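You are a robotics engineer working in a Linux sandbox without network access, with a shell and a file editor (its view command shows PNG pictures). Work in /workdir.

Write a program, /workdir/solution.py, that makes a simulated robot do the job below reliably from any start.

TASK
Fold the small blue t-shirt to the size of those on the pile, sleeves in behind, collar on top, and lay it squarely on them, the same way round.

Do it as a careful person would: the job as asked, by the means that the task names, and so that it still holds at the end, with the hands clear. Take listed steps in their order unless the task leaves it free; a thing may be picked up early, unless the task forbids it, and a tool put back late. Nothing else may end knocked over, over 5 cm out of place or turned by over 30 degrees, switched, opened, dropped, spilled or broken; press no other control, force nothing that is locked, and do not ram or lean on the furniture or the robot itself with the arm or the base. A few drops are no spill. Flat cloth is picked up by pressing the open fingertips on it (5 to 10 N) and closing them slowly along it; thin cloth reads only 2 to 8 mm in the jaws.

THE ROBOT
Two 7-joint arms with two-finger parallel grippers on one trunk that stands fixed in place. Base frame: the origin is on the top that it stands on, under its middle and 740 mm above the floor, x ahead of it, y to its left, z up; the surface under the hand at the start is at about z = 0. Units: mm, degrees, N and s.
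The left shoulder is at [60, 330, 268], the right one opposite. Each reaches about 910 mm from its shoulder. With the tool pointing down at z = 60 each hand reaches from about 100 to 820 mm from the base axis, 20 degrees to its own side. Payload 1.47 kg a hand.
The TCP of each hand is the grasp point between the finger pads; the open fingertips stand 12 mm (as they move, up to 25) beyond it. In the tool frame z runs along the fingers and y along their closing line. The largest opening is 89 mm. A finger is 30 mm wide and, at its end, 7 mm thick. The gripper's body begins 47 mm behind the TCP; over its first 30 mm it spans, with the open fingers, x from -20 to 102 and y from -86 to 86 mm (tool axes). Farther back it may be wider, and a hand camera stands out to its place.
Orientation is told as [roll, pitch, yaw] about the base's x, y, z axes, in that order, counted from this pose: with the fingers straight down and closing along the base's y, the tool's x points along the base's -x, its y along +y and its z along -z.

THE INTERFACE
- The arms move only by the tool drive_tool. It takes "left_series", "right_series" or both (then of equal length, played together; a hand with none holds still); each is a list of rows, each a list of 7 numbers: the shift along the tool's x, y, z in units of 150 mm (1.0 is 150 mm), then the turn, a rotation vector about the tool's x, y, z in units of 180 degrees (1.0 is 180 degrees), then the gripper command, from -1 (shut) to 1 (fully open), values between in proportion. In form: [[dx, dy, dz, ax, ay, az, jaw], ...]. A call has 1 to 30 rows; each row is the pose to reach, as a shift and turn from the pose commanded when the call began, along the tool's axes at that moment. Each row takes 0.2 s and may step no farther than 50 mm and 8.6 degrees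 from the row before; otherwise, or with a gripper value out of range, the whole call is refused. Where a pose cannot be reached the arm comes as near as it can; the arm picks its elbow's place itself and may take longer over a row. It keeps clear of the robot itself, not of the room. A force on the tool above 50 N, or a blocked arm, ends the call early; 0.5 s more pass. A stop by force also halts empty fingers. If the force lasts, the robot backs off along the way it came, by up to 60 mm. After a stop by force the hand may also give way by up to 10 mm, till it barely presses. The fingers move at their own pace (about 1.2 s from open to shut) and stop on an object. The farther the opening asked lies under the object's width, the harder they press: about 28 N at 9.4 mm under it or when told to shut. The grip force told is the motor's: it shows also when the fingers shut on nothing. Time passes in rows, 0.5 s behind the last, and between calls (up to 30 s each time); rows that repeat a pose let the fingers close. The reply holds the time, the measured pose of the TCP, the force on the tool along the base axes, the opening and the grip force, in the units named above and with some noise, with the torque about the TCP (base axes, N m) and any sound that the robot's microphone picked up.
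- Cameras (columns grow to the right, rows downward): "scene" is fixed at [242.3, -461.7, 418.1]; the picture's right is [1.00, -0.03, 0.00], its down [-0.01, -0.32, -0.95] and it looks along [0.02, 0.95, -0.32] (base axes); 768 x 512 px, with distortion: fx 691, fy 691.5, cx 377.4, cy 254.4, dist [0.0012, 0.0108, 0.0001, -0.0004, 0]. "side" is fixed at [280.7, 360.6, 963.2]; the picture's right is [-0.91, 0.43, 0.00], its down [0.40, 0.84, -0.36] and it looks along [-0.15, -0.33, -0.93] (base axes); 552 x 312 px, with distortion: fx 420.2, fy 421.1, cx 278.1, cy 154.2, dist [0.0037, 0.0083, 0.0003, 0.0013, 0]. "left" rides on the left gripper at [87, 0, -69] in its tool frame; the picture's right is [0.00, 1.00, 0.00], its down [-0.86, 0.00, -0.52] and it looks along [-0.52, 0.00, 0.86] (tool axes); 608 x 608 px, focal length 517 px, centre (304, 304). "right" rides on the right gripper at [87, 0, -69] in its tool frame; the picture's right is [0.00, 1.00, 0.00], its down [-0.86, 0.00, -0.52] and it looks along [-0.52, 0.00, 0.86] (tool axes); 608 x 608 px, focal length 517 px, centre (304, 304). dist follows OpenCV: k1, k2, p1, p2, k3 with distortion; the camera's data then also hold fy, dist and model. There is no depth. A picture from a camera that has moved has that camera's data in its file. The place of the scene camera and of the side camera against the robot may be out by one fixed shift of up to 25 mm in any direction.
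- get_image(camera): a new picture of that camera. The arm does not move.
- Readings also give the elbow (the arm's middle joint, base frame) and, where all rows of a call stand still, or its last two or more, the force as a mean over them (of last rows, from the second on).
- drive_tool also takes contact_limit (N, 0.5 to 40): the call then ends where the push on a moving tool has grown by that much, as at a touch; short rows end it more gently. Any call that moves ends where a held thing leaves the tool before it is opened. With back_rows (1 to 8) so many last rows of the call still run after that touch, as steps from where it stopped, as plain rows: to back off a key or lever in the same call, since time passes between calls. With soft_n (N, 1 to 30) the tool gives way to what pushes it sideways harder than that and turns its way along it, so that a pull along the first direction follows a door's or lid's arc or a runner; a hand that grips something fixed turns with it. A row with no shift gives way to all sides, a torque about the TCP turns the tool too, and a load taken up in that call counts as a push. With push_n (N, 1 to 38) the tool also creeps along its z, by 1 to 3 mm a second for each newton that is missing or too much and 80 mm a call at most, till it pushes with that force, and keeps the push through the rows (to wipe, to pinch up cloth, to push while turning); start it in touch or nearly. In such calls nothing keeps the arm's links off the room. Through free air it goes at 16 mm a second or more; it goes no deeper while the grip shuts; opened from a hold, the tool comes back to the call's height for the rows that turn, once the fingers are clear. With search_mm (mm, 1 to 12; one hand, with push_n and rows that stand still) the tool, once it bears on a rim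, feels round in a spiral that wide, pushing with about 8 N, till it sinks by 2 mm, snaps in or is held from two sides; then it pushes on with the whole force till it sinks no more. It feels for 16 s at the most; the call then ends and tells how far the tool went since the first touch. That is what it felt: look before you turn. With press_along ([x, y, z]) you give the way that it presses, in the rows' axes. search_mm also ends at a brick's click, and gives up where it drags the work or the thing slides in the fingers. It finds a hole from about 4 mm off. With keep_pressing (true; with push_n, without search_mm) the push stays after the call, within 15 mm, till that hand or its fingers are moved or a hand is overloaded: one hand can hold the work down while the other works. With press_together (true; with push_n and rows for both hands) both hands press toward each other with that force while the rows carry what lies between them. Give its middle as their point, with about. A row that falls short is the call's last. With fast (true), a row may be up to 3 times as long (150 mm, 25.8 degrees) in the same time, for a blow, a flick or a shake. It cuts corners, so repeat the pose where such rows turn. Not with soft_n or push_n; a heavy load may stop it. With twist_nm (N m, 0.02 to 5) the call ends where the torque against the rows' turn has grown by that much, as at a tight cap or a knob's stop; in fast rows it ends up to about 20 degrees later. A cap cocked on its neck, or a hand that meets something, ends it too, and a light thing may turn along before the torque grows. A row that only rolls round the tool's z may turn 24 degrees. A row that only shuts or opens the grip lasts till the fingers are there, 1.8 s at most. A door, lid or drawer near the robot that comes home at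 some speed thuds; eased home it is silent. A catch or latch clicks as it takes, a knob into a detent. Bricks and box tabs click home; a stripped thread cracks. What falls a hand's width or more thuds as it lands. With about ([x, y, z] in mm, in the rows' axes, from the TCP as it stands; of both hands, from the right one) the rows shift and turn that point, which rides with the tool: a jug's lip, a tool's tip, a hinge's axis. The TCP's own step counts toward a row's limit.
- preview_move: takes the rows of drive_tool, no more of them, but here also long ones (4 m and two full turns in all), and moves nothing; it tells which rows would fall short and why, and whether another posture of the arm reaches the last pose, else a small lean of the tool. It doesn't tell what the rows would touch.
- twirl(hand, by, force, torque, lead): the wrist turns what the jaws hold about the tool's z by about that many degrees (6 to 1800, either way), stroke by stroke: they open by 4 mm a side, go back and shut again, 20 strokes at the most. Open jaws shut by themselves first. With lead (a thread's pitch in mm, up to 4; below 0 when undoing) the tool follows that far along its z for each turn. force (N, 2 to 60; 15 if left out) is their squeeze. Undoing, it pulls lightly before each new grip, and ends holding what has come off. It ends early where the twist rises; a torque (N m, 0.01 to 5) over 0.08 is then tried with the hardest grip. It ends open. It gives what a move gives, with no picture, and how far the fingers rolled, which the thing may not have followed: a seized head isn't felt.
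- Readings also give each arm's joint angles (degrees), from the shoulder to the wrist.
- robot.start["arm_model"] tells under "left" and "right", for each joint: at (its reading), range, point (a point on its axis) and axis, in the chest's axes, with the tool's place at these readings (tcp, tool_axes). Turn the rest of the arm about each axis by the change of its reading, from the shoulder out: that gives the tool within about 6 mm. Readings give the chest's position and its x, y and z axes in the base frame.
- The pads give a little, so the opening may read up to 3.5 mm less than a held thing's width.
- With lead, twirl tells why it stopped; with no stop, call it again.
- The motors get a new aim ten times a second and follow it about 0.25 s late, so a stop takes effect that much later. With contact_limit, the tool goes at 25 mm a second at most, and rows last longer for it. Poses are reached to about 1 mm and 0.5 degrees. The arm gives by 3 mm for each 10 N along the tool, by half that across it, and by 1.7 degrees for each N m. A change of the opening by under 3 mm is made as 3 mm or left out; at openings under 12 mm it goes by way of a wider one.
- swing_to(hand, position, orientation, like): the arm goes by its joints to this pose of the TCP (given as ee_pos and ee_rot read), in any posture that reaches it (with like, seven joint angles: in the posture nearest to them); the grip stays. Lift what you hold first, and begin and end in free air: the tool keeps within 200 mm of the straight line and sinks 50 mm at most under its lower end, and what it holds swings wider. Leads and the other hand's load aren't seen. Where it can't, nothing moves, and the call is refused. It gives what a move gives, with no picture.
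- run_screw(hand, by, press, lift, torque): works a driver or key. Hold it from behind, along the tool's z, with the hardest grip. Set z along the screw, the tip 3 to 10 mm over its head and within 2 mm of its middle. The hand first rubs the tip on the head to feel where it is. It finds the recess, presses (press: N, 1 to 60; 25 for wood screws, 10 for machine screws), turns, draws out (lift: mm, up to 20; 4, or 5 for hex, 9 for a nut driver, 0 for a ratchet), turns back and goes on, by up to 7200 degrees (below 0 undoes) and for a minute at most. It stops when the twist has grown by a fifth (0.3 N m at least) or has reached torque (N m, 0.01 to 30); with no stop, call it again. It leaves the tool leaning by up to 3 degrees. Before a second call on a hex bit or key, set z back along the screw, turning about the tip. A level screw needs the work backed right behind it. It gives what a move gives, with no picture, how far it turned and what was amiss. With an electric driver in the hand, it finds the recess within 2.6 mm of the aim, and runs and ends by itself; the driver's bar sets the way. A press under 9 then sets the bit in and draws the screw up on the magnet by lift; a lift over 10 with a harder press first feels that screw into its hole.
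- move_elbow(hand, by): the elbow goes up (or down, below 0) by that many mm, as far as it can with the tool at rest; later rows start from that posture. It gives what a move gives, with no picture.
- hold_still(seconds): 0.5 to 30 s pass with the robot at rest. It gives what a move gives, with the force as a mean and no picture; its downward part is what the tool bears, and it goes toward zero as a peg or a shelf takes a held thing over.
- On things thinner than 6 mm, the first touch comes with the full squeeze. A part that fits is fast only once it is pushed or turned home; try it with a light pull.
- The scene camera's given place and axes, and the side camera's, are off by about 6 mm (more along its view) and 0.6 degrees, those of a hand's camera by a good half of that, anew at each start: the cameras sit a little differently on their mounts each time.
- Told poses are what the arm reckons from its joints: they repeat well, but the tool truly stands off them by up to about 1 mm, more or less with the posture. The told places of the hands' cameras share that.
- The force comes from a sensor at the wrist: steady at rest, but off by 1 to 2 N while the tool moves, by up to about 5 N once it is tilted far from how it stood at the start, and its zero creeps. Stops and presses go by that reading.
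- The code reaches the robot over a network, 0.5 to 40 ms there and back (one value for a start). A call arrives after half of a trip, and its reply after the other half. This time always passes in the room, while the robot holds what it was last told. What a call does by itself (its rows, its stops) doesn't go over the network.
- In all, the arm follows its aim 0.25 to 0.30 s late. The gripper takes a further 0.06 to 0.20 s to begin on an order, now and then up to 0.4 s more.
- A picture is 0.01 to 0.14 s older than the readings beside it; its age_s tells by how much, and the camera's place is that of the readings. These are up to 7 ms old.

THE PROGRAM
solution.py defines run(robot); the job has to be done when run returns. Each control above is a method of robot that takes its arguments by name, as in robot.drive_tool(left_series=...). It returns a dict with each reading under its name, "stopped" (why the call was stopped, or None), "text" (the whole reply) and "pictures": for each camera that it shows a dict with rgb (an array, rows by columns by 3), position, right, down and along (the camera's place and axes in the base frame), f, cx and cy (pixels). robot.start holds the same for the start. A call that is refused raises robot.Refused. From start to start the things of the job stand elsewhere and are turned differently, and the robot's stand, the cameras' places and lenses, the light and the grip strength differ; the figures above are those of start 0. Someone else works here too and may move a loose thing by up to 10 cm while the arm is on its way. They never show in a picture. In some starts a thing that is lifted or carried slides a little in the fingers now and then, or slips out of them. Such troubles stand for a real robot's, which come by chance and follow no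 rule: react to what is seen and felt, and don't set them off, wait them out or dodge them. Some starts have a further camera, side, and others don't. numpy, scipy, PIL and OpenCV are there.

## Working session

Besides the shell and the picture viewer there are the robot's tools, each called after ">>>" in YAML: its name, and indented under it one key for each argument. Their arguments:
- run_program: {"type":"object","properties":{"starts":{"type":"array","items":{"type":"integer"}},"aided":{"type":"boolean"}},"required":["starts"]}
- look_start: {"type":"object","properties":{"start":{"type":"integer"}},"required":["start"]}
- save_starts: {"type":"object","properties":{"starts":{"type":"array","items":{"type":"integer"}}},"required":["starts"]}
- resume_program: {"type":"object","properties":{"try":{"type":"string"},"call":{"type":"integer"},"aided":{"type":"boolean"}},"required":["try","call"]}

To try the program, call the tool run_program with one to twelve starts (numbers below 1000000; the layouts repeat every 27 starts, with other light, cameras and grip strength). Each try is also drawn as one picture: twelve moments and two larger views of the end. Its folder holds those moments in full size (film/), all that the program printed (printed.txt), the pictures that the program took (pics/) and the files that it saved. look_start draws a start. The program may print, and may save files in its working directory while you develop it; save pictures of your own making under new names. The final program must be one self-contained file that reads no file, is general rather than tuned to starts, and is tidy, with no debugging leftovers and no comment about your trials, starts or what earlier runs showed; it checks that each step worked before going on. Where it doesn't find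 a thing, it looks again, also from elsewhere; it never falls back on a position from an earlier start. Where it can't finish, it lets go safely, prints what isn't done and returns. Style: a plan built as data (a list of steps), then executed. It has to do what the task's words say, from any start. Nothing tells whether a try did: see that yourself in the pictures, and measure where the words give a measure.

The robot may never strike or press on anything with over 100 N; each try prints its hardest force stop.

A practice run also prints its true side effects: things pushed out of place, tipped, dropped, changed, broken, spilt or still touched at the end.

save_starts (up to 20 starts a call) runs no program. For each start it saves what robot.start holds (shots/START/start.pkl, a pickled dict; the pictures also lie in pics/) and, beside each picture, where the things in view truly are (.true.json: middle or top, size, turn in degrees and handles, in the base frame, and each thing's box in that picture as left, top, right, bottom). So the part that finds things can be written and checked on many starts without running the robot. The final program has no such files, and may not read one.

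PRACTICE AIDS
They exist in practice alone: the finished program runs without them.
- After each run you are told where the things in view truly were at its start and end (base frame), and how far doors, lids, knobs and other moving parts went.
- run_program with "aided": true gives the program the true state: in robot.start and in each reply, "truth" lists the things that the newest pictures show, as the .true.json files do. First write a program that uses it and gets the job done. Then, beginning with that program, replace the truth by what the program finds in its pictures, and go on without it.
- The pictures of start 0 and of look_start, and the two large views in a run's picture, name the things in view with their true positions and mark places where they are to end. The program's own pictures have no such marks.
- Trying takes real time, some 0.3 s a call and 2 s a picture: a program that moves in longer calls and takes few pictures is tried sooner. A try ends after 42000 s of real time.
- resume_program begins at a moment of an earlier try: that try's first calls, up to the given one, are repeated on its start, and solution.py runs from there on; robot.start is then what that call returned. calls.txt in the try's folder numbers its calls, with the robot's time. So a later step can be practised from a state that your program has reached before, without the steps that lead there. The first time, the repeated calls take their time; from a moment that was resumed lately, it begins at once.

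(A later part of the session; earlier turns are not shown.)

```bash
cd /workdir && sed -n 1,340p job.py
```

```text
HIGH, CLOSE = 680.0, 480.0
TIGHT, TOO_TIGHT = -12.0, -24.0
BRISKLY = {"step": 100, "turn": 22, "fast": True}
PILE_GUESS = 55.0
TIME_LIMIT, TIME_TO_REDO = 850.0, 280.0
MOST_SETBACKS = 6


def backed(p, by):
    """The pose drawn back along the fingers."""
    return np.r_[p[:3] - by * axes_of(p)[:, 2], p[3:]]


class Pile:
    """A folded shirt's rectangle at the height of its top, with the frame at its collar."""

    def __init__(self, view, patch, height):
        self.height = height
        corners = cv2.boxPoints(cv2.minAreaRect(outline(patch).astype(np.float32))).astype(float)
        short, long = sorted((corners[1] - corners[0], corners[2] - corners[1]), key=norm)
        self.width, self.length, self.middle = norm(short), norm(long), corners.mean(0)
        self.fullness = patch.sum() * CELL ** 2 / (self.width * self.length)
        logo = patches(ndimage.binary_fill_holes(cv2.morphologyEx(view.logo(patch).astype(np.uint8), cv2.MORPH_CLOSE, disc(4))), 1200)
        self.print = logo[0] if logo else None
        self.logo = GRID[logo[0]].mean(0) if logo else None
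        if logo and long @ (self.logo - self.middle) > 0:
            long = -long
        self.frame = Frame(self.middle + long / 2, heading(long))

    def corners(self, margin=0.0):
        u, v = self.width / 2 + margin, self.length + margin
        return self.frame.to_table([(u, -margin), (u, v), (-u, v), (-u, -margin)])

    def shade(self, view):
        """The cells that the pile covers in a view of the table."""
        foot = self.corners(9)
        top = view.eye[:2] + (foot - view.eye[:2]) * view.eye[2] / (view.eye[2] - self.height)
        return filled(cv2.convexHull(np.vstack([foot, top]).astype(np.float32))[:, 0])

    def fault(self, view, patch, shirt, slack):
        """What is wrong with a shirt that has been laid on the pile, or None; slack widens the limits by so many mm."""
        profile, down, across = Profile(patch, self.frame), np.arange(44, self.length - 20, 4), np.arange(-64, 65, 4)
        edges = [profile.side(side, down) - self.width / 2 for side in (1, -1)] + [profile.bottom(across) - self.length]
        bulges = [edge - np.maximum(ndimage.grey_opening(edge, 23, mode="nearest"), 0) for edge in edges]
        wider = np.median(edges[0]) + np.median(edges[1])
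        longer = np.median(edges[2]) - profile.top(across).min()
        print_at = self.frame.from_table(shirt.logo)
        u, v = np.moveaxis(self.frame.from_table(GRID) - print_at, -1, 0)
        chest = (depth_in(patch) > 20) & (depth_in(shirt.print) < -9) & (np.abs(u) < 68) & (v > -63) & (v < 47)
        creases = (view.creases() & chest).sum() * CELL ** 2
        astray = max(abs(print_at[0]) - 22, abs(print_at[1] - PRINT_DOWN + 9) - 26, overhang(patch, self.frame, self.width, self.length) - 21)
        print('FINAL slack', slack, 'print', round(shirt.print.sum() / self.print.sum(), 2), 'at', print_at - (0, PRINT_DOWN), 'creases', creases, 'over', round(overhang(patch, self.frame, self.width, self.length), 1), [(round(np.median(e)), round(e.max())) for e in edges], 'wider', round(wider), 'longer', round(longer), 'bulges', [round(b.max()) for b in bulges])  #D
        faults = {
            "the shirt is creased": shirt.print.sum() < (0.85 - 0.01 * slack) * self.print.sum() or creases > 450 + 20 * slack,
            "the shirt lies askew": astray > slack,
            "the shirt is too large": wider > 22 + slack or longer > 36 + slack,
            "a part of the shirt sticks out": max(bulge.max() for bulge in bulges) > 12 + slack / 2,
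        }
        return next((fault for fault, found in faults.items() if found), None)


class Job:
    def __init__(self, robot):
        self.arms = Arms(robot)
        self.top = self.room = self.pile = self.frame = self.patch = self.packet = self.shirt_at = self.print_at = None
        self.seen_from = self.last_lay = self.expected = self.way_back = self.sides = None
        self.face_up = True
        self.on_pile = self.stacked = self.taut = False
        self.sites, self.misses, self.lays_undone = {}, 0, 0

    def time_left(self):
        return TIME_LIMIT - self.arms.reply["time_s"]

    # Moving

    def move(self, paths, **options):
        stopped = self.arms.go(paths, **options)
        if stopped:
            raise (Miss if "blocked" in stopped else Setback)(stopped)

    def route(self, goals):
        """The way for the empty hands to their goals, one after the other or by their own sides if they would meet."""
        at = dict(self.arms.at)
        goals = {**at, **goals}
        ahead = {h: changed(p, xy=(max(p[0], 360), p[1]), z=max(p[2], 330)) for h, p in at.items()}
        routes = [[goals], *([{**at, h: goals[h]}, goals] for h in HANDS), [PARKED, goals]]
        routes += [[{**at, h: PARKED[h]}, PARKED, goals] for h in HANDS] + [[PARKED, {**PARKED, h: goals[h]}, goals] for h in HANDS]
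        routes += [[ahead, {**ahead, h: PARKED[h]}, PARKED, goals] for h in HANDS]
        routes = [{h: [stop[h] for stop in route] for h in HANDS} for route in routes]
        tried = []
        for route in sorted(routes, key=lambda route: 2 * len(route["left"]) - min(self.spare(route), 12)):
            tried.append((self.arms.shortfall(route), route))
            if tried[-1][0] == 0:
                break
        return min(tried, key=lambda entry: entry[0])[1]

    def spare(self, route):
        """The least room that the arms have on a route."""
        stops = {h: [self.arms.at[h]] + route[h] for h in HANDS}
        poses = {h: np.vstack([np.linspace(a, b, 16)[1:-1] for a, b in zip(way, way[1:])]) for h, way in stops.items()}
        return self.room.ease_of_both(poses).min()

    def follow(self, route):
        """Goes briskly where there is room, and gently where it is tight."""
        if self.spare(route) <= 0: print('GENTLY', round(self.spare(route)))  #D
        self.arms.go(route, **(BRISKLY if self.spare(route) > 0 else {"step": 36}))

    def travel(self, route):
        self.follow(route)
        if max(norm(self.arms.position(h) - route[h][-1][:3]) for h in HANDS) > 15:
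            raise Miss("the hands do not get where they should")

    def park(self):
        for _ in range(3):
            self.follow(self.route(PARKED))
            for hand in HANDS:
                self.arms.straighten(hand)
            if all(map(self.arms.parked, HANDS)):
                return
        raise Setback("the hands cannot be drawn back")

    def choose(self, ways, least=TOO_TIGHT):
        """The roomiest of the ways that the robot can follow: the route to its start and its paths, or None."""
        tried = []
        for spare, paths in ways:
            if spare < least or len(tried) == 4 or (tried and tried[-1][0] == 0):
                break
            above = {h: changed(backed(path[0], 20), z=path[0][2] + 110, opening=JAWS) for h, path in paths.items()}
            route = self.route({**PARKED, **above})
            short = self.arms.shortfall({h: route[h] + paths.get(h, [])[:-1] for h in HANDS})
            print('FIT', round(spare), short, {h: np.round([p[0], p[-1]]).astype(int).tolist() for h, p in paths.items()})  #D
            tried.append((short, route, paths))
        best = min(tried, key=lambda entry: entry[0], default=(np.inf,))
        if best[0] >= 14: print('NOWAY', round(ways[0][0]), best[0])  #D
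        return best[1:] if best[0] < 14 else None

    def pinch(self, way, jaws=JAWS, thickness=4.0, force=6.0):
        """Takes the cloth where the paths begin and returns the rest of them; a hand that misses while the other holds tries farther in."""
        if way is None:
            raise Setback("the arms have no room for the next move")
        route, paths = way
        jaws, force = jaws + 8 * min(self.misses, 2), min(force + self.misses, 9)
        grips = {h: path[0] for h, path in paths.items()}
        self.travel(route)
        self.seen_from, self.way_back = None, [{h: changed(grip, z=grip[2] + 25) for h, grip in grips.items()}]
        self.gather({h: [changed(backed(grip, thickness + 7), opening=jaws)] for h, grip in grips.items()}, thickness, force)
        for hand, grip in grips.items():
            if len(grips) == 2 and not self.holding([hand]) and self.holding([OTHER[hand]]):
                print('AGAIN', hand)  #D
                above = backed(changed(grip, xy=grip[:2] + 5 * unit(grips[OTHER[hand]][:2] - grip[:2])), thickness + 9)
                self.gather({hand: [above, changed(above, opening=jaws + 14)]}, thickness, min(force + 1, 9))
        if not self.holding(paths):
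            self.misses += 1
            raise Miss("the fingers catch no cloth")
        self.misses = 0
        return {h: path[1:] for h, path in paths.items()}

    def gather(self, approach, thickness, force):
        """Presses the parted fingertips on the cloth and shuts them along it."""
        self.move(approach, step=40)
        still = 4 + int(thickness // 20) * 8
        self.move({h: [self.arms.at[h]] * still + [changed(self.arms.at[h], opening=0)] for h in approach}, push_n=force)

    def holding(self, hands):
        return all(self.arms.opening(hand) >= 1.0 for hand in hands)

    def allow_for_grips(self, paths, usual, rate, own=0.7):
        """A grip that is thicker than usual has gathered more cloth: its path ends earlier, by rate for each mm.

        Of a difference between the hands only the share own counts; fingers that point on ahead take up a little cloth too."""
        onward = {h: unit(path[-1][:2] - path[-2][:2]) for h, path in paths.items()}
        taken = {h: own * rate * self.arms.opening(h) + 0.19 * path[-2][4:6] @ onward[h] for h, path in paths.items()}
        common = np.mean([rate * (self.arms.opening(h) - usual) - taken[h] for h in paths])
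        eased = {}
        for hand, path in paths.items():
            back = np.clip(common + taken[hand], -12, 28) * onward[hand]
            eased[hand] = [changed(p, xy=p[:2] - min(i / (len(path) - 2), 1) * back) for i, p in enumerate(path)]
            print('GRIP', hand, self.arms.opening(hand), round(back @ onward[hand]))  #D
        return eased

    def carry(self, paths, step):
        """Carries the cloth along the paths and remembers the way."""
        self.move({h: [changed(p, opening=0) for p in path] for h, path in paths.items()}, step=step)
        self.way_back += [dict(zip(paths, stop)) for stop in zip(*paths.values())]

    def apart(self, by, rise=0.0):
        """The hands' poses, so much farther from each other."""
        at = self.arms.at
        way = unit(at["left"][:2] - at["right"][:2])
        return {h: changed(at[h], xy=at[h][:2] + SIDE[h] * by / 2 * way, z=at[h][2] + rise) for h in HANDS}

    def draw_taut(self, widest):
        """Moves the hands apart until the cloth between them pulls; returns how far apart to keep the fingertips."""
        at = self.arms.at
        self.taut = True
        taut = self.arms.go(self.apart(max(widest - norm(at["left"][:2] - at["right"][:2]), 10)), step=10, contact_limit=2.0)
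        left, right = (at[h][:3] + FINGERTIP * axes_of(at[h])[:, 2] for h in HANDS)
        return norm(left - right) - (8 if taut else 0)

    def put_down(self, paths, step):
        self.carry({h: path[:-1] for h, path in paths.items()}, step)
        self.release(paths)

    def release(self, paths):
        """Parts the fingers, brushes on to the paths' ends, rises and parks."""
        self.way_back = None
        self.arms.go({h: [path[-2], path[-1], changed(path[-1], z=path[-1][2] + 30), changed(path[-1], z=path[-1][2] + 110)]
                      for h, path in paths.items()}, step=42)
        if self.taut:
            self.come_free()
        self.park()

    def come_free(self):
        """Taut cloth may stay hooked on parted fingers: gives it slack, and feels that the hands can move apart."""
        for _ in range(3):
            self.arms.go(self.apart(-50, rise=30))
            if not self.arms.go(self.apart(100), contact_limit=5.0):
                break
            print('HOOKED')  #D
            self.arms.go(self.apart(-60, rise=90))
        self.taut = False

    def let_go(self):
        """Takes what the hands hold back down to where they got it, opens them and parks them."""
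        at, stops, self.way_back = self.arms.at, self.way_back, None
        if stops:
            self.arms.go({h: [changed(stop[h], opening=0) for stop in stops[::-1]] for h in stops[0]})
            self.arms.go({h: changed(at[h], opening=JAWS) for h in stops[0]})
        self.arms.go({h: changed(at[h], z=max(at[h][2] + 30, 200), opening=max(at[h][6], JAWS)) for h in HANDS})
        if self.taut:
            self.come_free()
        if self.room:
            self.park()

    # Looking

    def look(self, xy, height):
        """A picture from straight above, by the hand of that side."""
        hand = "left" if xy[1] > 40 else "right"
        nearest, farthest = (300, 480) if height > CLOSE else (200, 600)
        x = np.clip(xy[0], nearest, min(farthest, self.room.wall - 110))
        self.travel(self.route({**PARKED, hand: eye([x, xy[1], height], 0, 0)}))
        return self.arms.picture(hand)

    def look_at_whole(self, xy, z):
        """A close view that shows the whole patch of cloth next to xy."""
        for height in (CLOSE, CLOSE, HIGH):
            view = View(self.look(xy, height), z)
            found = patches(view.cloth, 6000)
            if found:
                patch = min(found, key=lambda p: norm(GRID[p] - xy).min())
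                middle = GRID[patch].mean(0)
                if view.whole(patch) and norm(middle - xy) < 45:
                    return view, patch
                xy = middle
        return None, None

    def find_shirt(self, height, z):
        """Looks for the shirt where it was last, then all over the table, until all of it has been seen."""
        if self.seen_from == height:
            return
        views, xy, asked = [], self.shirt_at, height
        elsewhere = [(380, 10), (380, 300), (380, -280)]
        for _ in range(7):
            views.append(View(self.look(xy, height), z))
            seen = np.any([v.seen for v in views], axis=0)
            found = patches(merged(views, [v.cloth & ~self.pile.shade(v) for v in views]), 9000)
            if not found and not elsewhere:
                break
            if not found:
                xy, height = elsewhere.pop(0), HIGH
                continue
            self.patch = ndimage.binary_fill_holes(found[0])
            self.shirt_at = GRID[self.patch].mean(0)
            cut = (depth_in(self.patch) > -5) & ~seen
            if not cut.any() or len(views) > 3:
                pale = merged(views, [v.logo(self.patch & v.cloth) for v in views])
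                self.print_at = GRID[pale].mean(0) if pale.sum() * CELL ** 2 > 250 else None
                self.seen_from = asked
                return
            xy, height = (GRID[cut].mean(0) + self.shirt_at) / 2, HIGH
        raise Setback("the shirt is not to be seen")

    def find_pile(self, xy):
        """The pile next to xy, or None. The first time, its height is measured by how its print shifts from one view to another."""
        z = self.pile.height if self.pile else PILE_GUESS
        view, patch = self.look_at_whole(xy, z)
        pile = view and Pile(view, patch, z)
        if pile is None or pile.fullness < 0.85 or pile.logo is None:
            return None
        if self.pile:
            return pile
        for shift in (110, 70):
            aside = View(self.look(view.eye[:2] + (0, -shift if -80 < view.eye[1] <= 40 else shift), CLOSE), z)
            again = [Pile(aside, part, z).logo for part in patches(aside.cloth, 6000)]
            shifts = [logo - pile.logo for logo in again if logo is not None and norm(logo - pile.logo) < 35]
            if shifts:
                base = aside.eye[:2] - view.eye[:2]
                height = view.eye[2] - (view.eye[2] - z) / (1 - shifts[0] @ base / (base @ base))
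                view = View(view.picture, height)
                return Pile(view, min(patches(view.cloth, 6000), key=lambda part: norm(GRID[part] - pile.middle).min()), height)
        return None

    def find_edges(self):
        """Fits the frame to the sides that still lie open, or else to those that are folded in at the chest."""
        self.find_shirt(HIGH, 5.0)
        profile, v = Profile(self.patch, self.frame), np.arange(230, 400, 10)
        lying = {side: HALF_WIDTH for side in (1, -1) if np.median(profile.side(side, v)) > HALF_WIDTH - 16}
        folded = {side: None for side in (1, -1) if profile.side(side, 130) < HALF_WIDTH - 25}
        if lying or folded:
            self.frame = settled(self.patch, self.frame, lying or folded, (230, 400) if lying else (60, 230))
        return Profile(self.patch, self.frame)

    def find_packet(self):
        self.shirt_at = self.frame.to_table((0, 112))
        self.find_shirt(CLOSE, 12.0)
        middle, _, angle = cv2.minAreaRect(outline(self.patch).astype(np.float32))
        frame = Frame(middle, self.frame.angle + wrap(4 * (angle - self.frame.angle)) / 4).shifted((0, -110))
        self.packet = packet = Packet(self.patch, squared(self.patch, frame))
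        self.frame = packet.frame
        self.report(); print('PACKET', packet.width, packet.length, round(packet.fullness, 2), round(packet.overhang, 1))  #D
        wider, longer = packet.width - self.pile.width, packet.length - self.pile.length
        if not (-20 < wider < 27 and -20 < longer < 30) or packet.fullness < 0.87 or packet.overhang > 16:
            raise Setback("the folded shirt is out of shape")

    # Spreading out

    def site(self, angle):
        """The best place for folding with the collar pointing about that way."""
        if angle not in self.sites:
            self.sites[angle] = site = self.room.site(FOOTPRINT, lambda f: site_merit(self.room, f), angle, self.shirt_at)
            print('SITE', site.origin, round(site.angle), np.array(site_merit(self.room, site)))  #D
        return self.sites[angle]

    def edges_to_lift(self, ring, match):
        """The edges that the shirt may be lifted by, the most promising first, each with whether it is the hem."""
        def held(edge):
            return self.last_lay is not None and self.last_lay.held(edge)
```

```bash
cd /workdir && sed -n 341,660p job.py; cat var.py; cat dev.py
```

```text
        edges = [((a, b), True) for _, a, b in straight_edges(ring)
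                 if not held((a, b)) and (match is None or match.from_table((a + b) / 2)[1] > LENGTH - 70)][:1]
        if match:
            ends = [(*nearest_corners(ring, match, corner), is_hem) for corner, is_hem in ((HALF_SHAPE[-1], True), (SHOULDER, False))]
            edges += [(edge, is_hem) for edge, _, is_hem in sorted(ends, key=lambda end: end[1] + 90 * held(end[0]))]
        elif self.last_lay:
            edges.append((end_corners(ring, -self.last_lay.frame.axes[1]), True))
        return [(edge, is_hem) for edge, is_hem in edges if norm(edge[0] - edge[1]) > 165]

    def lay_out_by_edge(self, edge, is_hem, face_up):
        """Takes the hem or the shoulders by their corners and lays the shirt out with that face showing."""
        grips = edge_grips(self.patch, *edge)
        wearers = grips[::-1] if self.face_up == is_hem else grips
        for angle, hands in [(0, wearers[::-1] if is_hem else wearers)] if face_up else [(0, wearers), (180, wearers[::-1])]:
            if hands[0][1] - hands[1][1] < -120:
                continue
            lay = Lay(self.site(angle), by_hem=is_hem or face_up)
            print('HEM' if is_hem else 'SHOULDERS', angle, face_up, *edge)  #D
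            way = self.choose(lay.ways(self.room, *hands))
            if way:
                self.lay_out(lay, self.pinch(way), 2 * HALF_WIDTH + (10 if is_hem else 60))
                self.face_up, self.expected = face_up, lay.frame.angle + (0 if is_hem else 180)
                return True
        return False

    def lay_out_by_tips(self, ring):
        """Takes two tips that lie well apart."""
        def merit(pair):
            return -abs(norm(pair[0][0] - pair[1][0]) - 320) - 0.3 * (pair[0][2] + pair[1][2])
        lay = Lay(self.site(0))
        pairs = sorted(combinations(tips(ring, widest=160), 2), key=merit, reverse=True)
        for pair in pairs[self.misses // 2:]:
            grips = sorted((pose(place + 20 * inward, 0, heading(inward)) for place, inward, _ in pair), key=lambda p: -p[1])
            print('TIPS', pair[0][0], pair[1][0])  #D
            way = self.choose(lay.ways(self.room, *grips), TIGHT - 6)
            if way:
                self.lay_out(lay, self.pinch(way, jaws=50, thickness=8), 400)
                self.face_up, self.expected = True, None
                return True
        return False

    def lay_out(self, lay, paths, widest):
        """Lifts the pinched shirt, draws it taut and lays it out."""
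        self.carry({hand: path[:3] for hand, path in paths.items()}, 48)
        width = self.draw_taut(widest) if self.holding(HANDS) else HEM_GRIP
        spins = {h: self.arms.at[h][3] for h in HANDS}
        spare, paths = self.room.fit(lay.paths(width), spins, pinch=False)
        while spare < 0 and width > HEM_GRIP + 10:
            width -= 20
            spare, paths = self.room.fit(lay.paths(width), spins, pinch=False)
        print('LAY', 0, round(width), spare)  #D
        if spare < TOO_TIGHT:
            raise Setback("there is no room to lay the shirt out")
        self.shirt_at, self.last_lay = lay.frame.to_table((0, 235)), lay
        self.put_down(paths, 48)

    def move_to_site(self, xy, z, thickness):
        """One hand lifts the shirt at one place and puts it down where there is room."""
        site = self.site(0).to_table((0, 180))
        ridge = heading(site - xy) + 90
        path = [pose(xy, z, ridge), pose(xy, z + 330, ridge)] + Frame(site, ridge - 90).path([(0, 0, z + 330), (0, 30, 40)], 90, brush=5)
        self.put_down(self.pinch(self.choose(self.room.ways(shared(path))), jaws=60, thickness=thickness), 40)
        self.shirt_at, self.last_lay, self.expected = site, None, None

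    # The steps: each looks, and tells that it is done or else makes one more attempt

    def survey(self, attempt):
        shift = 60 * attempt
        wide = {"left": eye([380 + shift, 300, HIGH], 0, 0), "right": eye([380 + shift, -280, HIGH], 0, 0)}
        self.move({h: [changed(self.arms.at[h], xy=wide[h][:2] + [40, 0], z=420, spin=0.6 * self.arms.at[h][3]), wide[h]] for h in HANDS},
                  step=90, turn=20, fast=True)
        views = [View(self.arms.picture(hand), 0) for hand in HANDS]
        self.move({"left": eye([380, 10 + shift, HIGH], 0, 0), "right": PARKED["right"]}, step=100, fast=True)
        views.append(View(self.arms.picture("left"), 0))
        cloth = np.any([v.cloth for v in views], axis=0) & np.all([v.cloth | ~v.seen for v in views], axis=0)
        found = sorted(patches(cloth, 3000), key=lambda p: GRID[p].mean(0)[1])
        if not found:
            return False
        self.top = bare_top(views, cloth)
        self.room = Room(self.top, cloth, 70.0)
        pile = next(filter(None, (self.find_pile(GRID[patch].mean(0)) for patch in found)), None)
        if pile is None:
            self.park()
            return False
        self.take_pile(pile)
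        print('PILE', self.pile.middle, self.pile.frame.angle, self.pile.width, self.pile.length, self.pile.height, self.pile.fullness, 'wall', self.room.wall)  #D
        loose = patches(cloth & ~filled(pile.corners(20)), 3000)
        self.shirt_at = GRID[loose[0] if loose else self.top].mean(0)
        return True

    def take_pile(self, pile):
        self.pile, self.room = pile, Room(self.top, filled(pile.corners(7)), pile.height + 12)

    def clear_pile(self, attempt):
        """Takes the shirt off the pile if it has come to lie badly there."""
        if not self.on_pile:
            return True
        if self.misses < 2:
            self.move_to_site(self.pile.middle, self.pile.height + 8, 35)
        self.on_pile = self.stacked = False
        self.lays_undone += 1
        self.take_pile(self.find_pile(self.pile.middle) or self.pile)
        return True

    def spread(self, attempt):
        """Lifts the shirt by two ends and lays it out, until it lies flat and face down where it can be folded."""
        self.find_shirt(HIGH if self.last_lay else CLOSE, 5.0)
        match, share = best_match(self.patch, self.expected, self.print_at)
        self.frame, misfit = lying_open(self.patch, match)
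        if self.print_at is not None or misfit < 2:
            self.face_up = self.print_at is not None
        profile = Profile(self.patch, self.frame)
        sleeves = min(profile.side(side, np.arange(50, 216, 2.0)).max() for side in (1, -1)) - HALF_WIDTH
        print('STATE', self.patch.sum() * 4, round(share, 2), 'up' if self.face_up else 'down', self.print_at is not None, self.frame.origin, round(self.frame.angle), 'misfit', round(misfit, 2), 'sleeves', sleeves)  #D
        if misfit < 1 and not self.face_up and (sleeves > 14 or attempt > 3):
            merits = {side: side_merit(self.room, self.frame, side) for side in (1, -1)}
            print('MERIT', round(hem_merit(self.room, self.frame)), merits, np.array(folding_merit(self.room, self.frame)))  #D
            if min(merits.values()) > -5 - attempt and hem_merit(self.room, self.frame) > TOO_TIGHT + 4:
                self.sides, self.last_lay = sorted(merits, key=lambda side: min(merits[side], 15)), None
                return True
        if self.time_left() < 0:
            raise Setback("the time is up")
        ring = outline(self.patch)
        stuck = self.misses >= 3 or (attempt % 6 == 5 and misfit > 2 and share < 0.45 + 0.02 * attempt)
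        edges = [] if stuck else self.edges_to_lift(ring, match if share > 0.42 else None)
        if not (any(self.lay_out_by_edge(*edge, face_up) for face_up in (False, True) for edge in edges) or self.lay_out_by_tips(ring)):
            self.move_to_site(self.shirt_at, 0, 35)
        return False

    def draw_sleeves(self, attempt):
        """Takes the cuffs and draws the sleeves out flat."""
        self.find_shirt(HIGH, 5.0)
        self.frame = lying_open(self.patch, self.frame)[0]
        profile = Profile(self.patch, self.frame)
        cuffs = {side: profile.cuff(side) for side in (1, -1)}
        self.report(); print('CUFFS', cuffs)  #D
        if attempt == 2 or min(cuff[0] for cuff in cuffs.values()) > CUFF[0] - (55 if attempt else 16):
            return True
        way = self.choose(self.room.ways(shared(*(cuff_path(self.frame, side, cuff) for side, cuff in cuffs.items()))), TIGHT)
        if way:
            paths = self.pinch(way)
            self.carry({hand: path[:1] for hand, path in paths.items()}, 20)
            self.arms.go({hand: changed(path[1], opening=0) for hand, path in paths.items()}, step=5, contact_limit=1.0)
            self.release({hand: np.array(path[1:]) + np.r_[self.arms.at[hand][:2] - path[1][:2], np.zeros(5)] for hand, path in paths.items()})
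        return False

    def fold_side(self, attempt, rank):
        """Turns the sleeve and the hem's corner over together, or one after the other where the arms are in each other's way.

        The side with less room goes first, and is folded in farther since the other one presses it outward."""
        profile, side, crease = self.find_edges(), self.sides[rank], self.pile.width / 2 + (-6, 2)[rank]
        hem = profile.bottom(side * (profile.side(side, 370) - 25))
        cuff, corner = profile.cuff(side), np.array([profile.side(side, hem - 30), hem])
        self.report(); print('SIDE', side, 'crease', round(crease), 'cuff', cuff, 'corner', corner)  #D
        sleeve_out, corner_out = cuff[0] > self.pile.width / 2 + 39, corner[0] > self.pile.width / 2 + 15
        if not sleeve_out and not corner_out:
            off = profile.side(side, np.arange(70, 231, 10)) - self.pile.width / 2
            if np.abs(off).max() > 27 or profile.bottom(0) < LENGTH - 60:
                raise Setback("the side is not folded straight")
            return True
        sleeves, corners = side_paths(self.frame, side, crease, cuff, corner)
        if not corner_out:
            sleeves = side_paths(self.frame, side, crease - 14, cuff, corner)[0]
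        choices = [(pair, TIGHT) for pair in product(sleeves, corners[:2]) if sleeve_out and corner_out and not attempt]
        alone = side_paths(self.frame, side, crease, cuff, corner, slack=15 * sleeve_out)[1] if corner_out else sleeves
        choices += [([path], least) for least in (0, TIGHT, TOO_TIGHT) for path in alone]
        way = next(filter(None, (self.choose(self.room.ways(shared(*paths)), least) for paths, least in choices)), None)
        self.shirt_at = self.frame.to_table((0, 230))
        self.put_down(self.allow_for_grips(self.pinch(way), 3.0, 14), 30)
        return False

    def fold_hem(self, attempt):
        """Both hands take the hem up to the shoulders."""
        profile = self.find_edges()
        if profile.bottom(0) < 0.75 * LENGTH:
            self.find_packet()
            return True
        left, right = (profile.side(side, profile.bottom(0) - 30) for side in (1, -1))
        middle, half = (left - right) / 2, max(left + right - 54, HEM_SPACING) / 2
        self.report()  #D
        grips = [(u, profile.bottom(u)) for u in (middle + half, middle - half)]

        def ways(pull):
            paths = hem_paths(self.frame.shifted((0, -pull)), grips, self.pile.length - 6, profile.middle() - middle)
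            return self.room.ways([paths], leans=MORE_LEANS)
        pull = max(PULLS, key=lambda pull: min(ways(pull)[0][0], 18) - PULLS[pull]) if attempt < 2 else 0
        print('PULL', pull, {pull: round(ways(pull)[0][0]) for pull in PULLS})  #D
        way = None if pull else self.choose(ways(0), TIGHT - 6)
        if way is None:
            self.draw_forward(profile.top(0), pull or 30)
        else:
            self.shirt_at = self.frame.to_table((0, 112))
            self.put_down(self.allow_for_grips(self.pinch(way, thickness=10, force=8), 2.8, 14), 36)
        return False

    def draw_forward(self, neck, pull):
        """Draws the shirt along by its collar, to make room at the hem."""
        path = self.frame.path([(0, neck + INSET + v, z) for v, z in ((0, 0), (-6, 12), (10 - pull, 10))], 90, brush=6)
        self.put_down(self.pinch(self.choose(self.room.ways(shared(path), leans=MORE_LEANS))), 20)
        self.frame = self.frame.shifted((0, -pull))

    def turn_round(self, attempt):
        """Turns the packet on the table so that, laid over, it has its collar where those on the pile have theirs."""
        self.find_packet()
        angle = self.pile.frame.angle + 180
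        if abs(wrap(self.frame.angle - angle)) < 50:
            return True
        for path, expected in self.packet.turns(self.room, angle)[:4]:
            print('TURN', expected.origin, expected.angle)  #D
            way = self.choose(self.room.ways(shared(path)), TIGHT)
            if way:
                paths = self.pinch(way, jaws=FOLD_JAWS, thickness=14, force=8)
                self.frame = expected
                self.put_down(paths, 36)
                return False
        raise Setback("there is no room to turn the shirt")

    def way_to_pile(self):
        """The way for both hands, upright if they can; where one cannot follow to the end, they lay the shirt short of its place."""
        ways = []
        for short, slants in product((0, 20, 45, 85, 125), ((0, 0), (20, 0), (0, 20), (40, 0), (0, 40))):
            price = 0.1 * short + 0.15 * sum(slants)
            if all(way[0] < 5 - price for way in ways):
                share = {h: self.packet.transfer(self.pile, h, slant, short) for h, slant in zip(HANDS, slants)}
                ways += [(min(spare, 5) - price, paths) for spare, paths in self.room.ways([share], leans=MORE_LEANS, twisting=0.4)]
                print('WAY', short, slants, round(ways[-4][0]))  #D
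        return self.choose(sorted(ways, key=lambda way: -way[0]), TIGHT - 8)

    def stack(self, attempt):
        """Both hands lift the packet by its fold and lay it over onto the pile."""
        if self.stacked:
            return True
        self.find_packet()
        self.take_pile(self.find_pile(self.pile.middle) or self.pile)
        paths = self.allow_for_grips(self.pinch(self.way_to_pile(), jaws=FOLD_JAWS, thickness=14, force=8), 6.3, 9, own=0.25)
        for first, last, step in ((0, 2, 36), (2, 3, 36), (3, -1, 30)):
            try:
                self.carry({h: path[first:last] for h, path in paths.items()}, step)
                if last == 3:
                    self.move({hand: [self.arms.at[hand]] * 2 for hand in paths})
                    self.arms.picture('scene')  #D
            finally:
                self.on_pile = first > 0 and not any(self.holding([hand]) for hand in paths)
            if last > 0 and not self.holding(paths):
                raise Setback("the folded shirt has slipped out of the fingers")
        self.on_pile = self.stacked = True
        self.release(paths)
        return False

    def settle(self, attempt):
        """Draws the shirt by its fold into its place if it lies short of that, and checks how it lies."""
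        pile = self.pile
        view, patch = self.look_at_whole(pile.middle, pile.height + 25)
        self.arms.picture('scene')  #D
        shirt = None if view is None else Pile(view, patch, pile.height + 25)
        if shirt is None or shirt.logo is None:
            raise Setback("the shirt's print does not show on the pile")
        offset = pile.frame.from_table(shirt.logo) - (0, PRINT_DOWN + (pile.length - self.packet.length) / 2)
        print('OFF', offset)  #D
        if offset[1] > -37 or attempt == 2:
            fault = pile.fault(view, patch, shirt, 3 * self.lays_undone if self.time_left() > TIME_TO_REDO else 6)
            if fault:
                raise Setback(fault)
            self.park()
            return True
        grip, z = (pile.length + self.packet.length) / 2 + offset[1] - 3, pile.height + 12
        pull = max(0.9 * (-offset[1] - 35), 8)
        path = pile.frame.path([(0, grip, z), (0, grip + 6, z + 12), (0, grip + pull, z + 14)], 90)
        way = self.choose(self.room.ways(shared(path), leans=MORE_LEANS, twisting=0.4))
        self.put_down(self.pinch(way, jaws=FOLD_JAWS, thickness=20, force=8), 24)
        return False


# What to do, by which step with which arguments, and how many attempts it is given.
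PLAN = [
    ("find the shirt and the pile", Job.survey, (), 3),
    ("keep the pile clear", Job.clear_pile, (), 4),
    ("spread the shirt out face down", Job.spread, (), 14),
    ("draw the sleeves out", Job.draw_sleeves, (), 3),
    ("fold one side and its sleeve in", Job.fold_side, (0,), 6),
    ("fold the other side and its sleeve in", Job.fold_side, (1,), 6),
    ("fold the hem up", Job.fold_hem, (), 5),
    ("turn the folded shirt round", Job.turn_round, (), 4),
    ("lay the shirt on the pile", Job.stack, (), 4),
    ("draw it into place", Job.settle, (), 3),
]
BEGIN_AGAIN = 1


def complete(job, step, arguments, attempts):
    for attempt in range(attempts):
        try:
            if step(job, attempt, *arguments):
                return
        except Miss:
            print('MISS', sys.exc_info()[1])  #D
            job.let_go()
    raise Setback("it does not work out")


def run(robot):
    job, at, setbacks = Job(robot), 0, 0
    while at < len(PLAN):
        name, step, arguments, attempts = PLAN[at]
        print('STEP', name)  #D
        try:
            complete(job, step, arguments, attempts)
            at += 1
        except Exception as trouble:
            print('SETBACK', name, trouble, traceback.format_exc() if not isinstance(trouble, Setback) else '')  #D
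            print(f"Could not {name}: {trouble}.")
            setbacks += 1
            try:
                job.let_go()
            except (Setback, robot.Refused) as more:
                print(f"The hands could not be parked: {more}.")
            if at < BEGIN_AGAIN or setbacks > MOST_SETBACKS or job.time_left() < (TIME_TO_REDO if job.on_pile else 0):
                print("Not done: " + "; ".join(entry[0] for entry in PLAN[at:]) + ".")
                return
            at = BEGIN_AGAIN
VARIANTS = {}


import pickle, time, sys, traceback, builtins
np.set_printoptions(precision=1, suppress=True, linewidth=220)
_LOG = open('log.txt', 'w')
def print(*a, **k):
    _LOG.write(' '.join(map(str, a)) + '\n'); _LOG.flush()
class Spy:
    def __init__(s, robot):
        s.r = robot; s.start = robot.start; s.Refused = robot.Refused; s.t0 = time.time(); s.n = 0; s.last = robot.start; s.truth = robot.start.get('truth')
    def caller(s):
        f = sys._getframe(2)
        while f.f_code.co_name in ('go', 'picture', 'move', 'call', '<listcomp>', '<dictcomp>', 'carry', 'follow', 'travel', 'look', 'look_at_whole'): f = f.f_back
        return f.f_code.co_name
    def shirt(s):
        for t in s.truth or []:
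            if t['name'].startswith('small'): return t
    def __getattr__(s, name):
        def call(**k):
            tag = s.caller(); rep = getattr(s.r, name)(**k)
            if name == 'preview_move': return rep
            s.n += 1; s.truth = rep.get('truth') or s.truth
            if name == 'get_image':
                P = rep['pictures'][k['camera']]
                P2 = dict(P, truth=rep.get('truth'), state={a: b for a, b in s.last.items() if a[:4] in ('left', 'righ')})
                pickle.dump(P2, open(f'v_{s.n:03d}_{tag}_{k["camera"]}.pkl', 'wb'))
                print(f'#{s.n} pic {tag} {k["camera"]}'); return rep
            L = s.last = rep; r = lambda v: '[' + ' '.join(f'{x:.0f}' for x in v) + ']'
            rows = len(k.get('left_series') or k.get('right_series') or [])
            print(f"#{s.n} [{time.time()-s.t0:.0f}s t={L['time_s']:.1f}] {tag} n={rows}", *[f"{h[0]}:{r(L[h+'_ee_pos'][:2])[:-1]} {L[h+'_ee_pos'][2]}] {r(L[h+'_ee_rot'])} F{L[h+'_ft_force']} o{L[h+'_opening']} g{L[h+'_gripper_force']}" for h in HANDS if h + '_series' in k or name != 'drive_tool'])
            if L['stopped']: print('    STOP', L['stopped'][:150])
            for line in L['text'].split('\n'):
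                if 'out of reach' in line or 'sound' in line or 'heard' in line: print('    NOTE', line[:220])
            t = s.shirt()
            if t and rep.get('truth'): print('      T', *[r(p) for p in t['own_corners'] + [t['neck']]], t['lies_open'], t['top_z'], 'q', r(L['left_joint angles']), r(L['right_joint angles']))
            return rep
        return call
_run = run
LAYOUT = {(292, 147): 0, (250, -51): 1, (351, -131): 2, (343, 5): 3, (369, -155): 4, (401, 285): 5, (298, 57): 6, (333, 174): 7, (296, 68): 8, (403, 135): 9, (346, -134): 10, (419, 197): 11, (313, -3): 12, (337, 72): 13, (309, 172): 14, (162, 74): 15, (298, 129): 16, (383, -79): 17, (321, 2): 18, (357, 3): 19, (444, 148): 20, (300, -40): 21, (327, 69): 22, (338, 233): 23, (325, 50): 24, (323, -122): 25, (345, 76): 26}
VAR = {}
def run(robot):
    try:
        T = robot.start.get('truth'); k = T and LAYOUT.get(tuple(int(x) for x in T[0]['centre'][:2]))
        VAR.update(globals().get('VARIANTS', {}).get(k, {})); print('LAYOUT', k, VAR)
        _run(Spy(robot))
    except BaseException:
        print('CRASH', traceback.format_exc()); builtins.print(traceback.format_exc()[-300:])

def _report(self):
    p = Profile(self.patch, self.frame); v = np.array([50, 100, 150, 200, 260, 320, 380, 420]); u = np.arange(-80, 81, 20)
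    print('FRAME', self.frame.origin, round(self.frame.angle, 1), 'L', p.side(1, v), 'R', p.side(-1, v), 'top', p.top(u), 'bottom', p.bottom(u))
Job.report = _report
```

```bash
cd /workdir && ./mk.sh base.py top.py plan.py folds.py job.py var.py && cat tmp/t5.py && time python3 tmp/t5.py 0 9 13 15 23 2 2>&1 | tail -40
```

```text
"""Offline dry run with a drawn shirt that follows the steps."""
import os,sys,time; sys.path.insert(0,'/workdir')
exec(open('/workdir/tmp/p1.py').read().split("if __name__")[0])
os.chdir('/workdir/tmp')
from fake import Fake
exec(open('/workdir/solution.py').read())
J={}
_init=Job.__init__
def init(self,r): _init(self,r); J['j']=self; J['stage']=0
Job.__init__=init
_pd=Job.put_down
def pd(self,*a):
    f=sys._getframe(1); n=f.f_code.co_name; _pd(self,*a); k=J['stage']
    if n=='lay_out': J['lay']=f.f_locals['lay']; J['stage']=min(k+1,2)
    if n=='fold_side': J['stage']=3+f.f_locals['rank']; J['first']=self.sides[0]
    if n in('fold_hem','turn_round'): J['stage']=5; J['packet']=self.frame
    if n=='stack': J['stage']=7
Job.put_down=pd
src=pickle.load(open('/workdir/runs/007_start24/v_003_run_left.pkl','rb')); sv=View(src,8); heap=outline(min(patches(sv.cloth,9000),key=lambda p:norm(GRID[p].mean(0)-[325,50])))-[325,50]
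s1=pickle.load(open('/workdir/runs/007_start24/v_015_look_left.pkl','rb')); laid=Frame((260+417,113),0).from_table(outline(patches(View(s1,5).cloth,9000)[0]))
def draw(st):
    room,pf,T=truth_room(st); w=WALL.get(st,782); yb=YB[st]; c=np.array(T['own_corners'])[:,:2]; ang=heading(np.array(T['neck'][:2])-T['centre'][:2])-80.5
    def pics(s,P,h):
        im=np.full((608,608,3),(190,165,115),np.uint8)
        def poly(pts,z,col): cv2.fillPoly(im,[np.clip(project(P,np.c_[pts,np.full(len(pts),z)]),-3000,3000).astype(np.int32)],col)
        poly(rect((w-306,yb),250,200,0),30,(120,90,40)); poly(rect((w,0),20,3000,0),0,(20,20,20)); poly(rect((w-61,yb+10),100,160,0),0,(250,250,250))
        B=(55,70,110); k=J["stage"]; f=J["lay"].frame if k else None; f=J['packet'] if k==5 else f
        circ=np.array([0,143])+32*toward(np.arange(0,360,20))
        for z in(0,30,62): poly(pf.to_table([(94,0),(94,229),(-94,229),(-94,0)]),z,B)
        poly(pf.to_table(circ),62,(220,220,215))
        if k==0: poly(turned(heap,ang)+T['centre'][:2],8,B)
        elif k==1: poly(f.to_table(laid),4,B)
        elif k<6:
            S=resample(SHAPE,4)
            if k>=3: S[:,0]=np.minimum(S[:,0],90-12*S[:,1]/445)
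            if k>=4: S[:,0]=np.maximum(S[:,0],-90+12*S[:,1]/445)
            if k>=3: S[:,0]*=J['first']
            if k>=5: S[:,1]=np.minimum(S[:,1],215)
            poly(f.to_table(S),4,B)
        return im
    return pics
for st in map(int,sys.argv[1:]):
    F=Fake(st,draw(st)); t=time.time(); _LOG=open(f'log{st}.txt','w'); VAR.clear(); VARIANTS.clear(); VAR.update(eval(os.environ.get("V","{}"))); run(F); _LOG.flush()
    L=open(f'log{st}.txt').read().split('\n'); builtins.print(st,f"cpu {time.time()-t:.0f} sim {F.st['time_s']:.0f}",' '.join(l.split()[0][:1]+':'+(l.split()[-1][:5] if l[:3]=='LAY' else l[8:] if l[:4]=='SETB' else l.split()[1]) for l in L if l[:4] in('LAY ','FIT ','SETB','NOWA','CRAS','FINA')),[l for l in L if l[:4]=='SITE'])
0 cpu 96 sim 134 F:-18 L:-18.1 F:-18 L:-17.1 N:-95 N:-97 N:-95 N:-97 F:14 F:22 F:-3 F:18 F:5 F:slack ['SITE [617.1 280.1] -5 [-9.7 -8.6 -9.3 25. ]']
9 cpu 99 sim 151 F:1 L:5.504 F:4 L:7.75 N:-110 N:-112 N:-110 N:-112 F:18 F:18 F:25 F:25 F:-6 F:22 F:5 F:slack ['SITE [623.9 260.5] -9 [12.5  1.3  0.  20.8]']
13 cpu 95 sim 133 F:4 L:4.0 F:4 L:4.0 N:-117 N:-118 N:-112 N:-113 F:22 F:11 F:15 F:18 F:5 F:slack ['SITE [665.5 204.8] -15 [12.   8.9  0.  15. ]']
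15 cpu 96 sim 130 F:-9 L:-11.7 F:-9 L:-11.5 F:-6 F:12 F:-4 F:22 F:5 F:slack ['SITE [495.8 145.7] 16 [-0.8 -9.8 11.5 -4.1]']
23 cpu 101 sim 152 F:4 L:7.75 F:4 L:7.75 N:-101 N:-103 N:-101 N:-103 F:16 F:19 F:25 F:25 F:-5 F:22 F:5 F:slack ['SITE [619.1 258.6] -8 [15.1  0.1  0.  21.8]']
2 cpu 63 sim 132 F:9 L:10.33 F:9 L:11.25 F:25 F:25 F:22 F:25 F:-6 F:slack ['SITE [ 615.6 -141.5] -17 [17.3 16.8 25.  25. ]']
real	9m10.278s
user	8m51.330s
sys	0m13.408s
```

```bash
cd /workdir && grep -v '^#' tmp/log15.txt | cut -c1-220 | head -70; grep -h '^PULL' tmp/log{0,9,13,15,23,2}.txt
```

```text
LAYOUT 15 {}
STEP find the shirt and the pile
      T [179 65 1] [153 127 1] [136 165 5] [218 -7 1] [177 188 1] 0.24 73.0 q [0 0 0 0 0 0 6] [0 0 0 0 0 0 10]
      T [179 65 1] [153 127 1] [136 165 5] [218 -7 1] [177 188 1] 0.24 73.0 q [0 0 0 0 0 0 49] [0 0 0 0 0 0 -0]
      T [179 65 1] [153 127 1] [136 165 5] [218 -7 1] [177 188 1] 0.24 73.0 q [0 0 0 0 0 0 -0] [0 0 0 0 0 0 30]
      T [179 65 1] [153 127 1] [136 165 5] [218 -7 1] [177 188 1] 0.24 73.0 q [0 0 0 0 0 0 -0] [0 0 0 0 0 0 50]
PILE [ 279.9 -230.3] -8.967546999934198 187.95015470588748 229.2488274439913 61.59972073274952 1.00577077496865 wall 582.0
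STEP keep the pile clear
STEP spread the shirt out face down
      T [179 65 1] [153 127 1] [136 165 5] [218 -7 1] [177 188 1] 0.24 73.0 q [0 0 0 0 0 0 68] [0 0 0 0 0 0 -0]
STATE 33688 0.3 up False [238.4 -46.6] -46 misfit 45.34 sleeves -80.0
SITE [495.8 145.7] 16 [-0.8 -9.8 11.5 -4.1]
TIPS [139.4 212.8] [233.7 -34.6]
FIT -9 0.0 {'left': [[149, 186, 28, -71, -7, 19, 0], [48, 150, 41, -74, -19, 19, 30]], 'right': [[224, -16, 25, -63, 1, -2, 0], [108, -97, 38, -74, 9, -9, 30]]}
      T [179 65 1] [153 127 1] [136 165 5] [218 -7 1] [177 188 1] 0.24 73.0 q [0 0 0 0 0 0 -12] [0 0 0 0 0 0 126]
      T [179 65 1] [153 127 1] [136 165 5] [218 -7 1] [177 188 1] 0.24 73.0 q [0 0 0 0 0 0 -12] [0 0 0 0 0 0 126]
      T [179 65 1] [153 127 1] [136 165 5] [218 -7 1] [177 188 1] 0.24 73.0 q [0 0 0 0 0 0 -12] [0 0 0 0 0 0 126]
      T [179 65 1] [153 127 1] [136 165 5] [218 -7 1] [177 188 1] 0.24 73.0 q [0 0 0 0 0 0 -48] [0 0 0 0 0 0 121]
    STOP touch
      T [179 65 1] [153 127 1] [136 165 5] [218 -7 1] [177 188 1] 0.24 73.0 q [0 0 0 0 0 0 -53] [0 0 0 0 0 0 118]
LAY 0 275 -11.743955238755802
      T [179 65 1] [153 127 1] [136 165 5] [218 -7 1] [177 188 1] 0.24 73.0 q [0 0 0 0 0 0 11] [0 0 0 0 0 0 145]
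      T [179 65 1] [153 127 1] [136 165 5] [218 -7 1] [177 188 1] 0.24 73.0 q [0 0 0 0 0 0 23] [0 0 0 0 0 0 152]
      T [179 65 1] [153 127 1] [136 165 5] [218 -7 1] [177 188 1] 0.24 73.0 q [0 0 0 0 0 0 20] [0 0 0 0 0 0 155]
    STOP touch
      T [179 65 1] [153 127 1] [136 165 5] [218 -7 1] [177 188 1] 0.24 73.0 q [0 0 0 0 0 0 26] [0 0 0 0 0 0 149]
HOOKED
      T [179 65 1] [153 127 1] [136 165 5] [218 -7 1] [177 188 1] 0.24 73.0 q [0 0 0 0 0 0 22] [0 0 0 0 0 0 153]
      T [179 65 1] [153 127 1] [136 165 5] [218 -7 1] [177 188 1] 0.24 73.0 q [0 0 0 0 0 0 20] [0 0 0 0 0 0 155]
    STOP touch
      T [179 65 1] [153 127 1] [136 165 5] [218 -7 1] [177 188 1] 0.24 73.0 q [0 0 0 0 0 0 25] [0 0 0 0 0 0 150]
HOOKED
      T [179 65 1] [153 127 1] [136 165 5] [218 -7 1] [177 188 1] 0.24 73.0 q [0 0 0 0 0 0 22] [0 0 0 0 0 0 153]
      T [179 65 1] [153 127 1] [136 165 5] [218 -7 1] [177 188 1] 0.24 73.0 q [0 0 0 0 0 0 20] [0 0 0 0 0 0 155]
    STOP touch
      T [179 65 1] [153 127 1] [136 165 5] [218 -7 1] [177 188 1] 0.24 73.0 q [0 0 0 0 0 0 24] [0 0 0 0 0 0 150]
HOOKED
      T [179 65 1] [153 127 1] [136 165 5] [218 -7 1] [177 188 1] 0.24 73.0 q [0 0 0 0 0 0 21] [0 0 0 0 0 0 154]
      T [179 65 1] [153 127 1] [136 165 5] [218 -7 1] [177 188 1] 0.24 73.0 q [0 0 0 0 0 0 0] [0 0 0 0 0 0 -0]
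      T [179 65 1] [153 127 1] [136 165 5] [218 -7 1] [177 188 1] 0.24 73.0 q [0 0 0 0 0 0 0] [0 0 0 0 0 0 -0]
      T [179 65 1] [153 127 1] [136 165 5] [218 -7 1] [177 188 1] 0.24 73.0 q [0 0 0 0 0 0 0] [0 0 0 0 0 0 -0]
      T [179 65 1] [153 127 1] [136 165 5] [218 -7 1] [177 188 1] 0.24 73.0 q [0 0 0 0 0 0 51] [0 0 0 0 0 0 -0]
      T [179 65 1] [153 127 1] [136 165 5] [218 -7 1] [177 188 1] 0.24 73.0 q [0 0 0 0 0 0 0] [0 0 0 0 0 0 56]
STATE 102068 0.5 up False [ 4.3 87.8] -181 misfit 18.16 sleeves 20.0
HEM 0 False [353.  -60.9] [351.  232.2]
FIT -9 0.0 {'left': [[345, 211, 24, -90, 0, 0, 0], [48, 150, 41, -74, -19, 19, 30]], 'right': [[354, -35, 27, -90, 0, -12, 0], [108, -97, 38, -74, 9, -9, 30]]}
      T [179 65 1] [153 127 1] [136 165 5] [218 -7 1] [177 188 1] 0.24 73.0 q [0 0 0 0 0 0 -67] [0 0 0 0 0 0 135]
      T [179 65 1] [153 127 1] [136 165 5] [218 -7 1] [177 188 1] 0.24 73.0 q [0 0 0 0 0 0 -67] [0 0 0 0 0 0 135]
      T [179 65 1] [153 127 1] [136 165 5] [218 -7 1] [177 188 1] 0.24 73.0 q [0 0 0 0 0 0 -67] [0 0 0 0 0 0 135]
      T [179 65 1] [153 127 1] [136 165 5] [218 -7 1] [177 188 1] 0.24 73.0 q [0 0 0 0 0 0 -50] [0 0 0 0 0 0 120]
    STOP touch
      T [179 65 1] [153 127 1] [136 165 5] [218 -7 1] [177 188 1] 0.24 73.0 q [0 0 0 0 0 0 -54] [0 0 0 0 0 0 117]
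LAY 0 275 -11.5837559758005
      T [179 65 1] [153 127 1] [136 165 5] [218 -7 1] [177 188 1] 0.24 73.0 q [0 0 0 0 0 0 11] [0 0 0 0 0 0 145]
      T [179 65 1] [153 127 1] [136 165 5] [218 -7 1] [177 188 1] 0.24 73.0 q [0 0 0 0 0 0 23] [0 0 0 0 0 0 152]
      T [179 65 1] [153 127 1] [136 165 5] [218 -7 1] [177 188 1] 0.24 73.0 q [0 0 0 0 0 0 20] [0 0 0 0 0 0 155]
    STOP touch
      T [179 65 1] [153 127 1] [136 165 5] [218 -7 1] [177 188 1] 0.24 73.0 q [0 0 0 0 0 0 26] [0 0 0 0 0 0 149]
HOOKED
      T [179 65 1] [153 127 1] [136 165 5] [218 -7 1] [177 188 1] 0.24 73.0 q [0 0 0 0 0 0 22] [0 0 0 0 0 0 153]
      T [179 65 1] [153 127 1] [136 165 5] [218 -7 1] [177 188 1] 0.24 73.0 q [0 0 0 0 0 0 20] [0 0 0 0 0 0 155]
    STOP touch
      T [179 65 1] [153 127 1] [136 165 5] [218 -7 1] [177 188 1] 0.24 73.0 q [0 0 0 0 0 0 25] [0 0 0 0 0 0 150]
HOOKED
      T [179 65 1] [153 127 1] [136 165 5] [218 -7 1] [177 188 1] 0.24 73.0 q [0 0 0 0 0 0 22] [0 0 0 0 0 0 153]
      T [179 65 1] [153 127 1] [136 165 5] [218 -7 1] [177 188 1] 0.24 73.0 q [0 0 0 0 0 0 20] [0 0 0 0 0 0 155]
    STOP touch
      T [179 65 1] [153 127 1] [136 165 5] [218 -7 1] [177 188 1] 0.24 73.0 q [0 0 0 0 0 0 24] [0 0 0 0 0 0 150]
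HOOKED
      T [179 65 1] [153 127 1] [136 165 5] [218 -7 1] [177 188 1] 0.24 73.0 q [0 0 0 0 0 0 21] [0 0 0 0 0 0 154]
PULL 0 {0: -3, 30: 4, 55: -22, 80: -92}
PULL 55 {0: -7, 30: 10, 55: 15, 80: 15}
PULL 55 {0: -6, 30: 10, 55: 15, 80: 15}
PULL 0 {0: -6, 30: 10, 55: 15, 80: 15}
PULL 0 {0: 15, 30: 15, 55: 11, 80: 6}
PULL 0 {0: -4, 30: -18, 55: -12, 80: -42}
PULL 80 {0: -5, 30: 7, 55: 14, 80: 15}
PULL 80 {0: -4, 30: 8, 55: 14, 80: 15}
PULL 0 {0: -5, 30: 7, 55: 14, 80: 15}
PULL 0 {0: 22, 30: 22, 55: 20, 80: 20}
```

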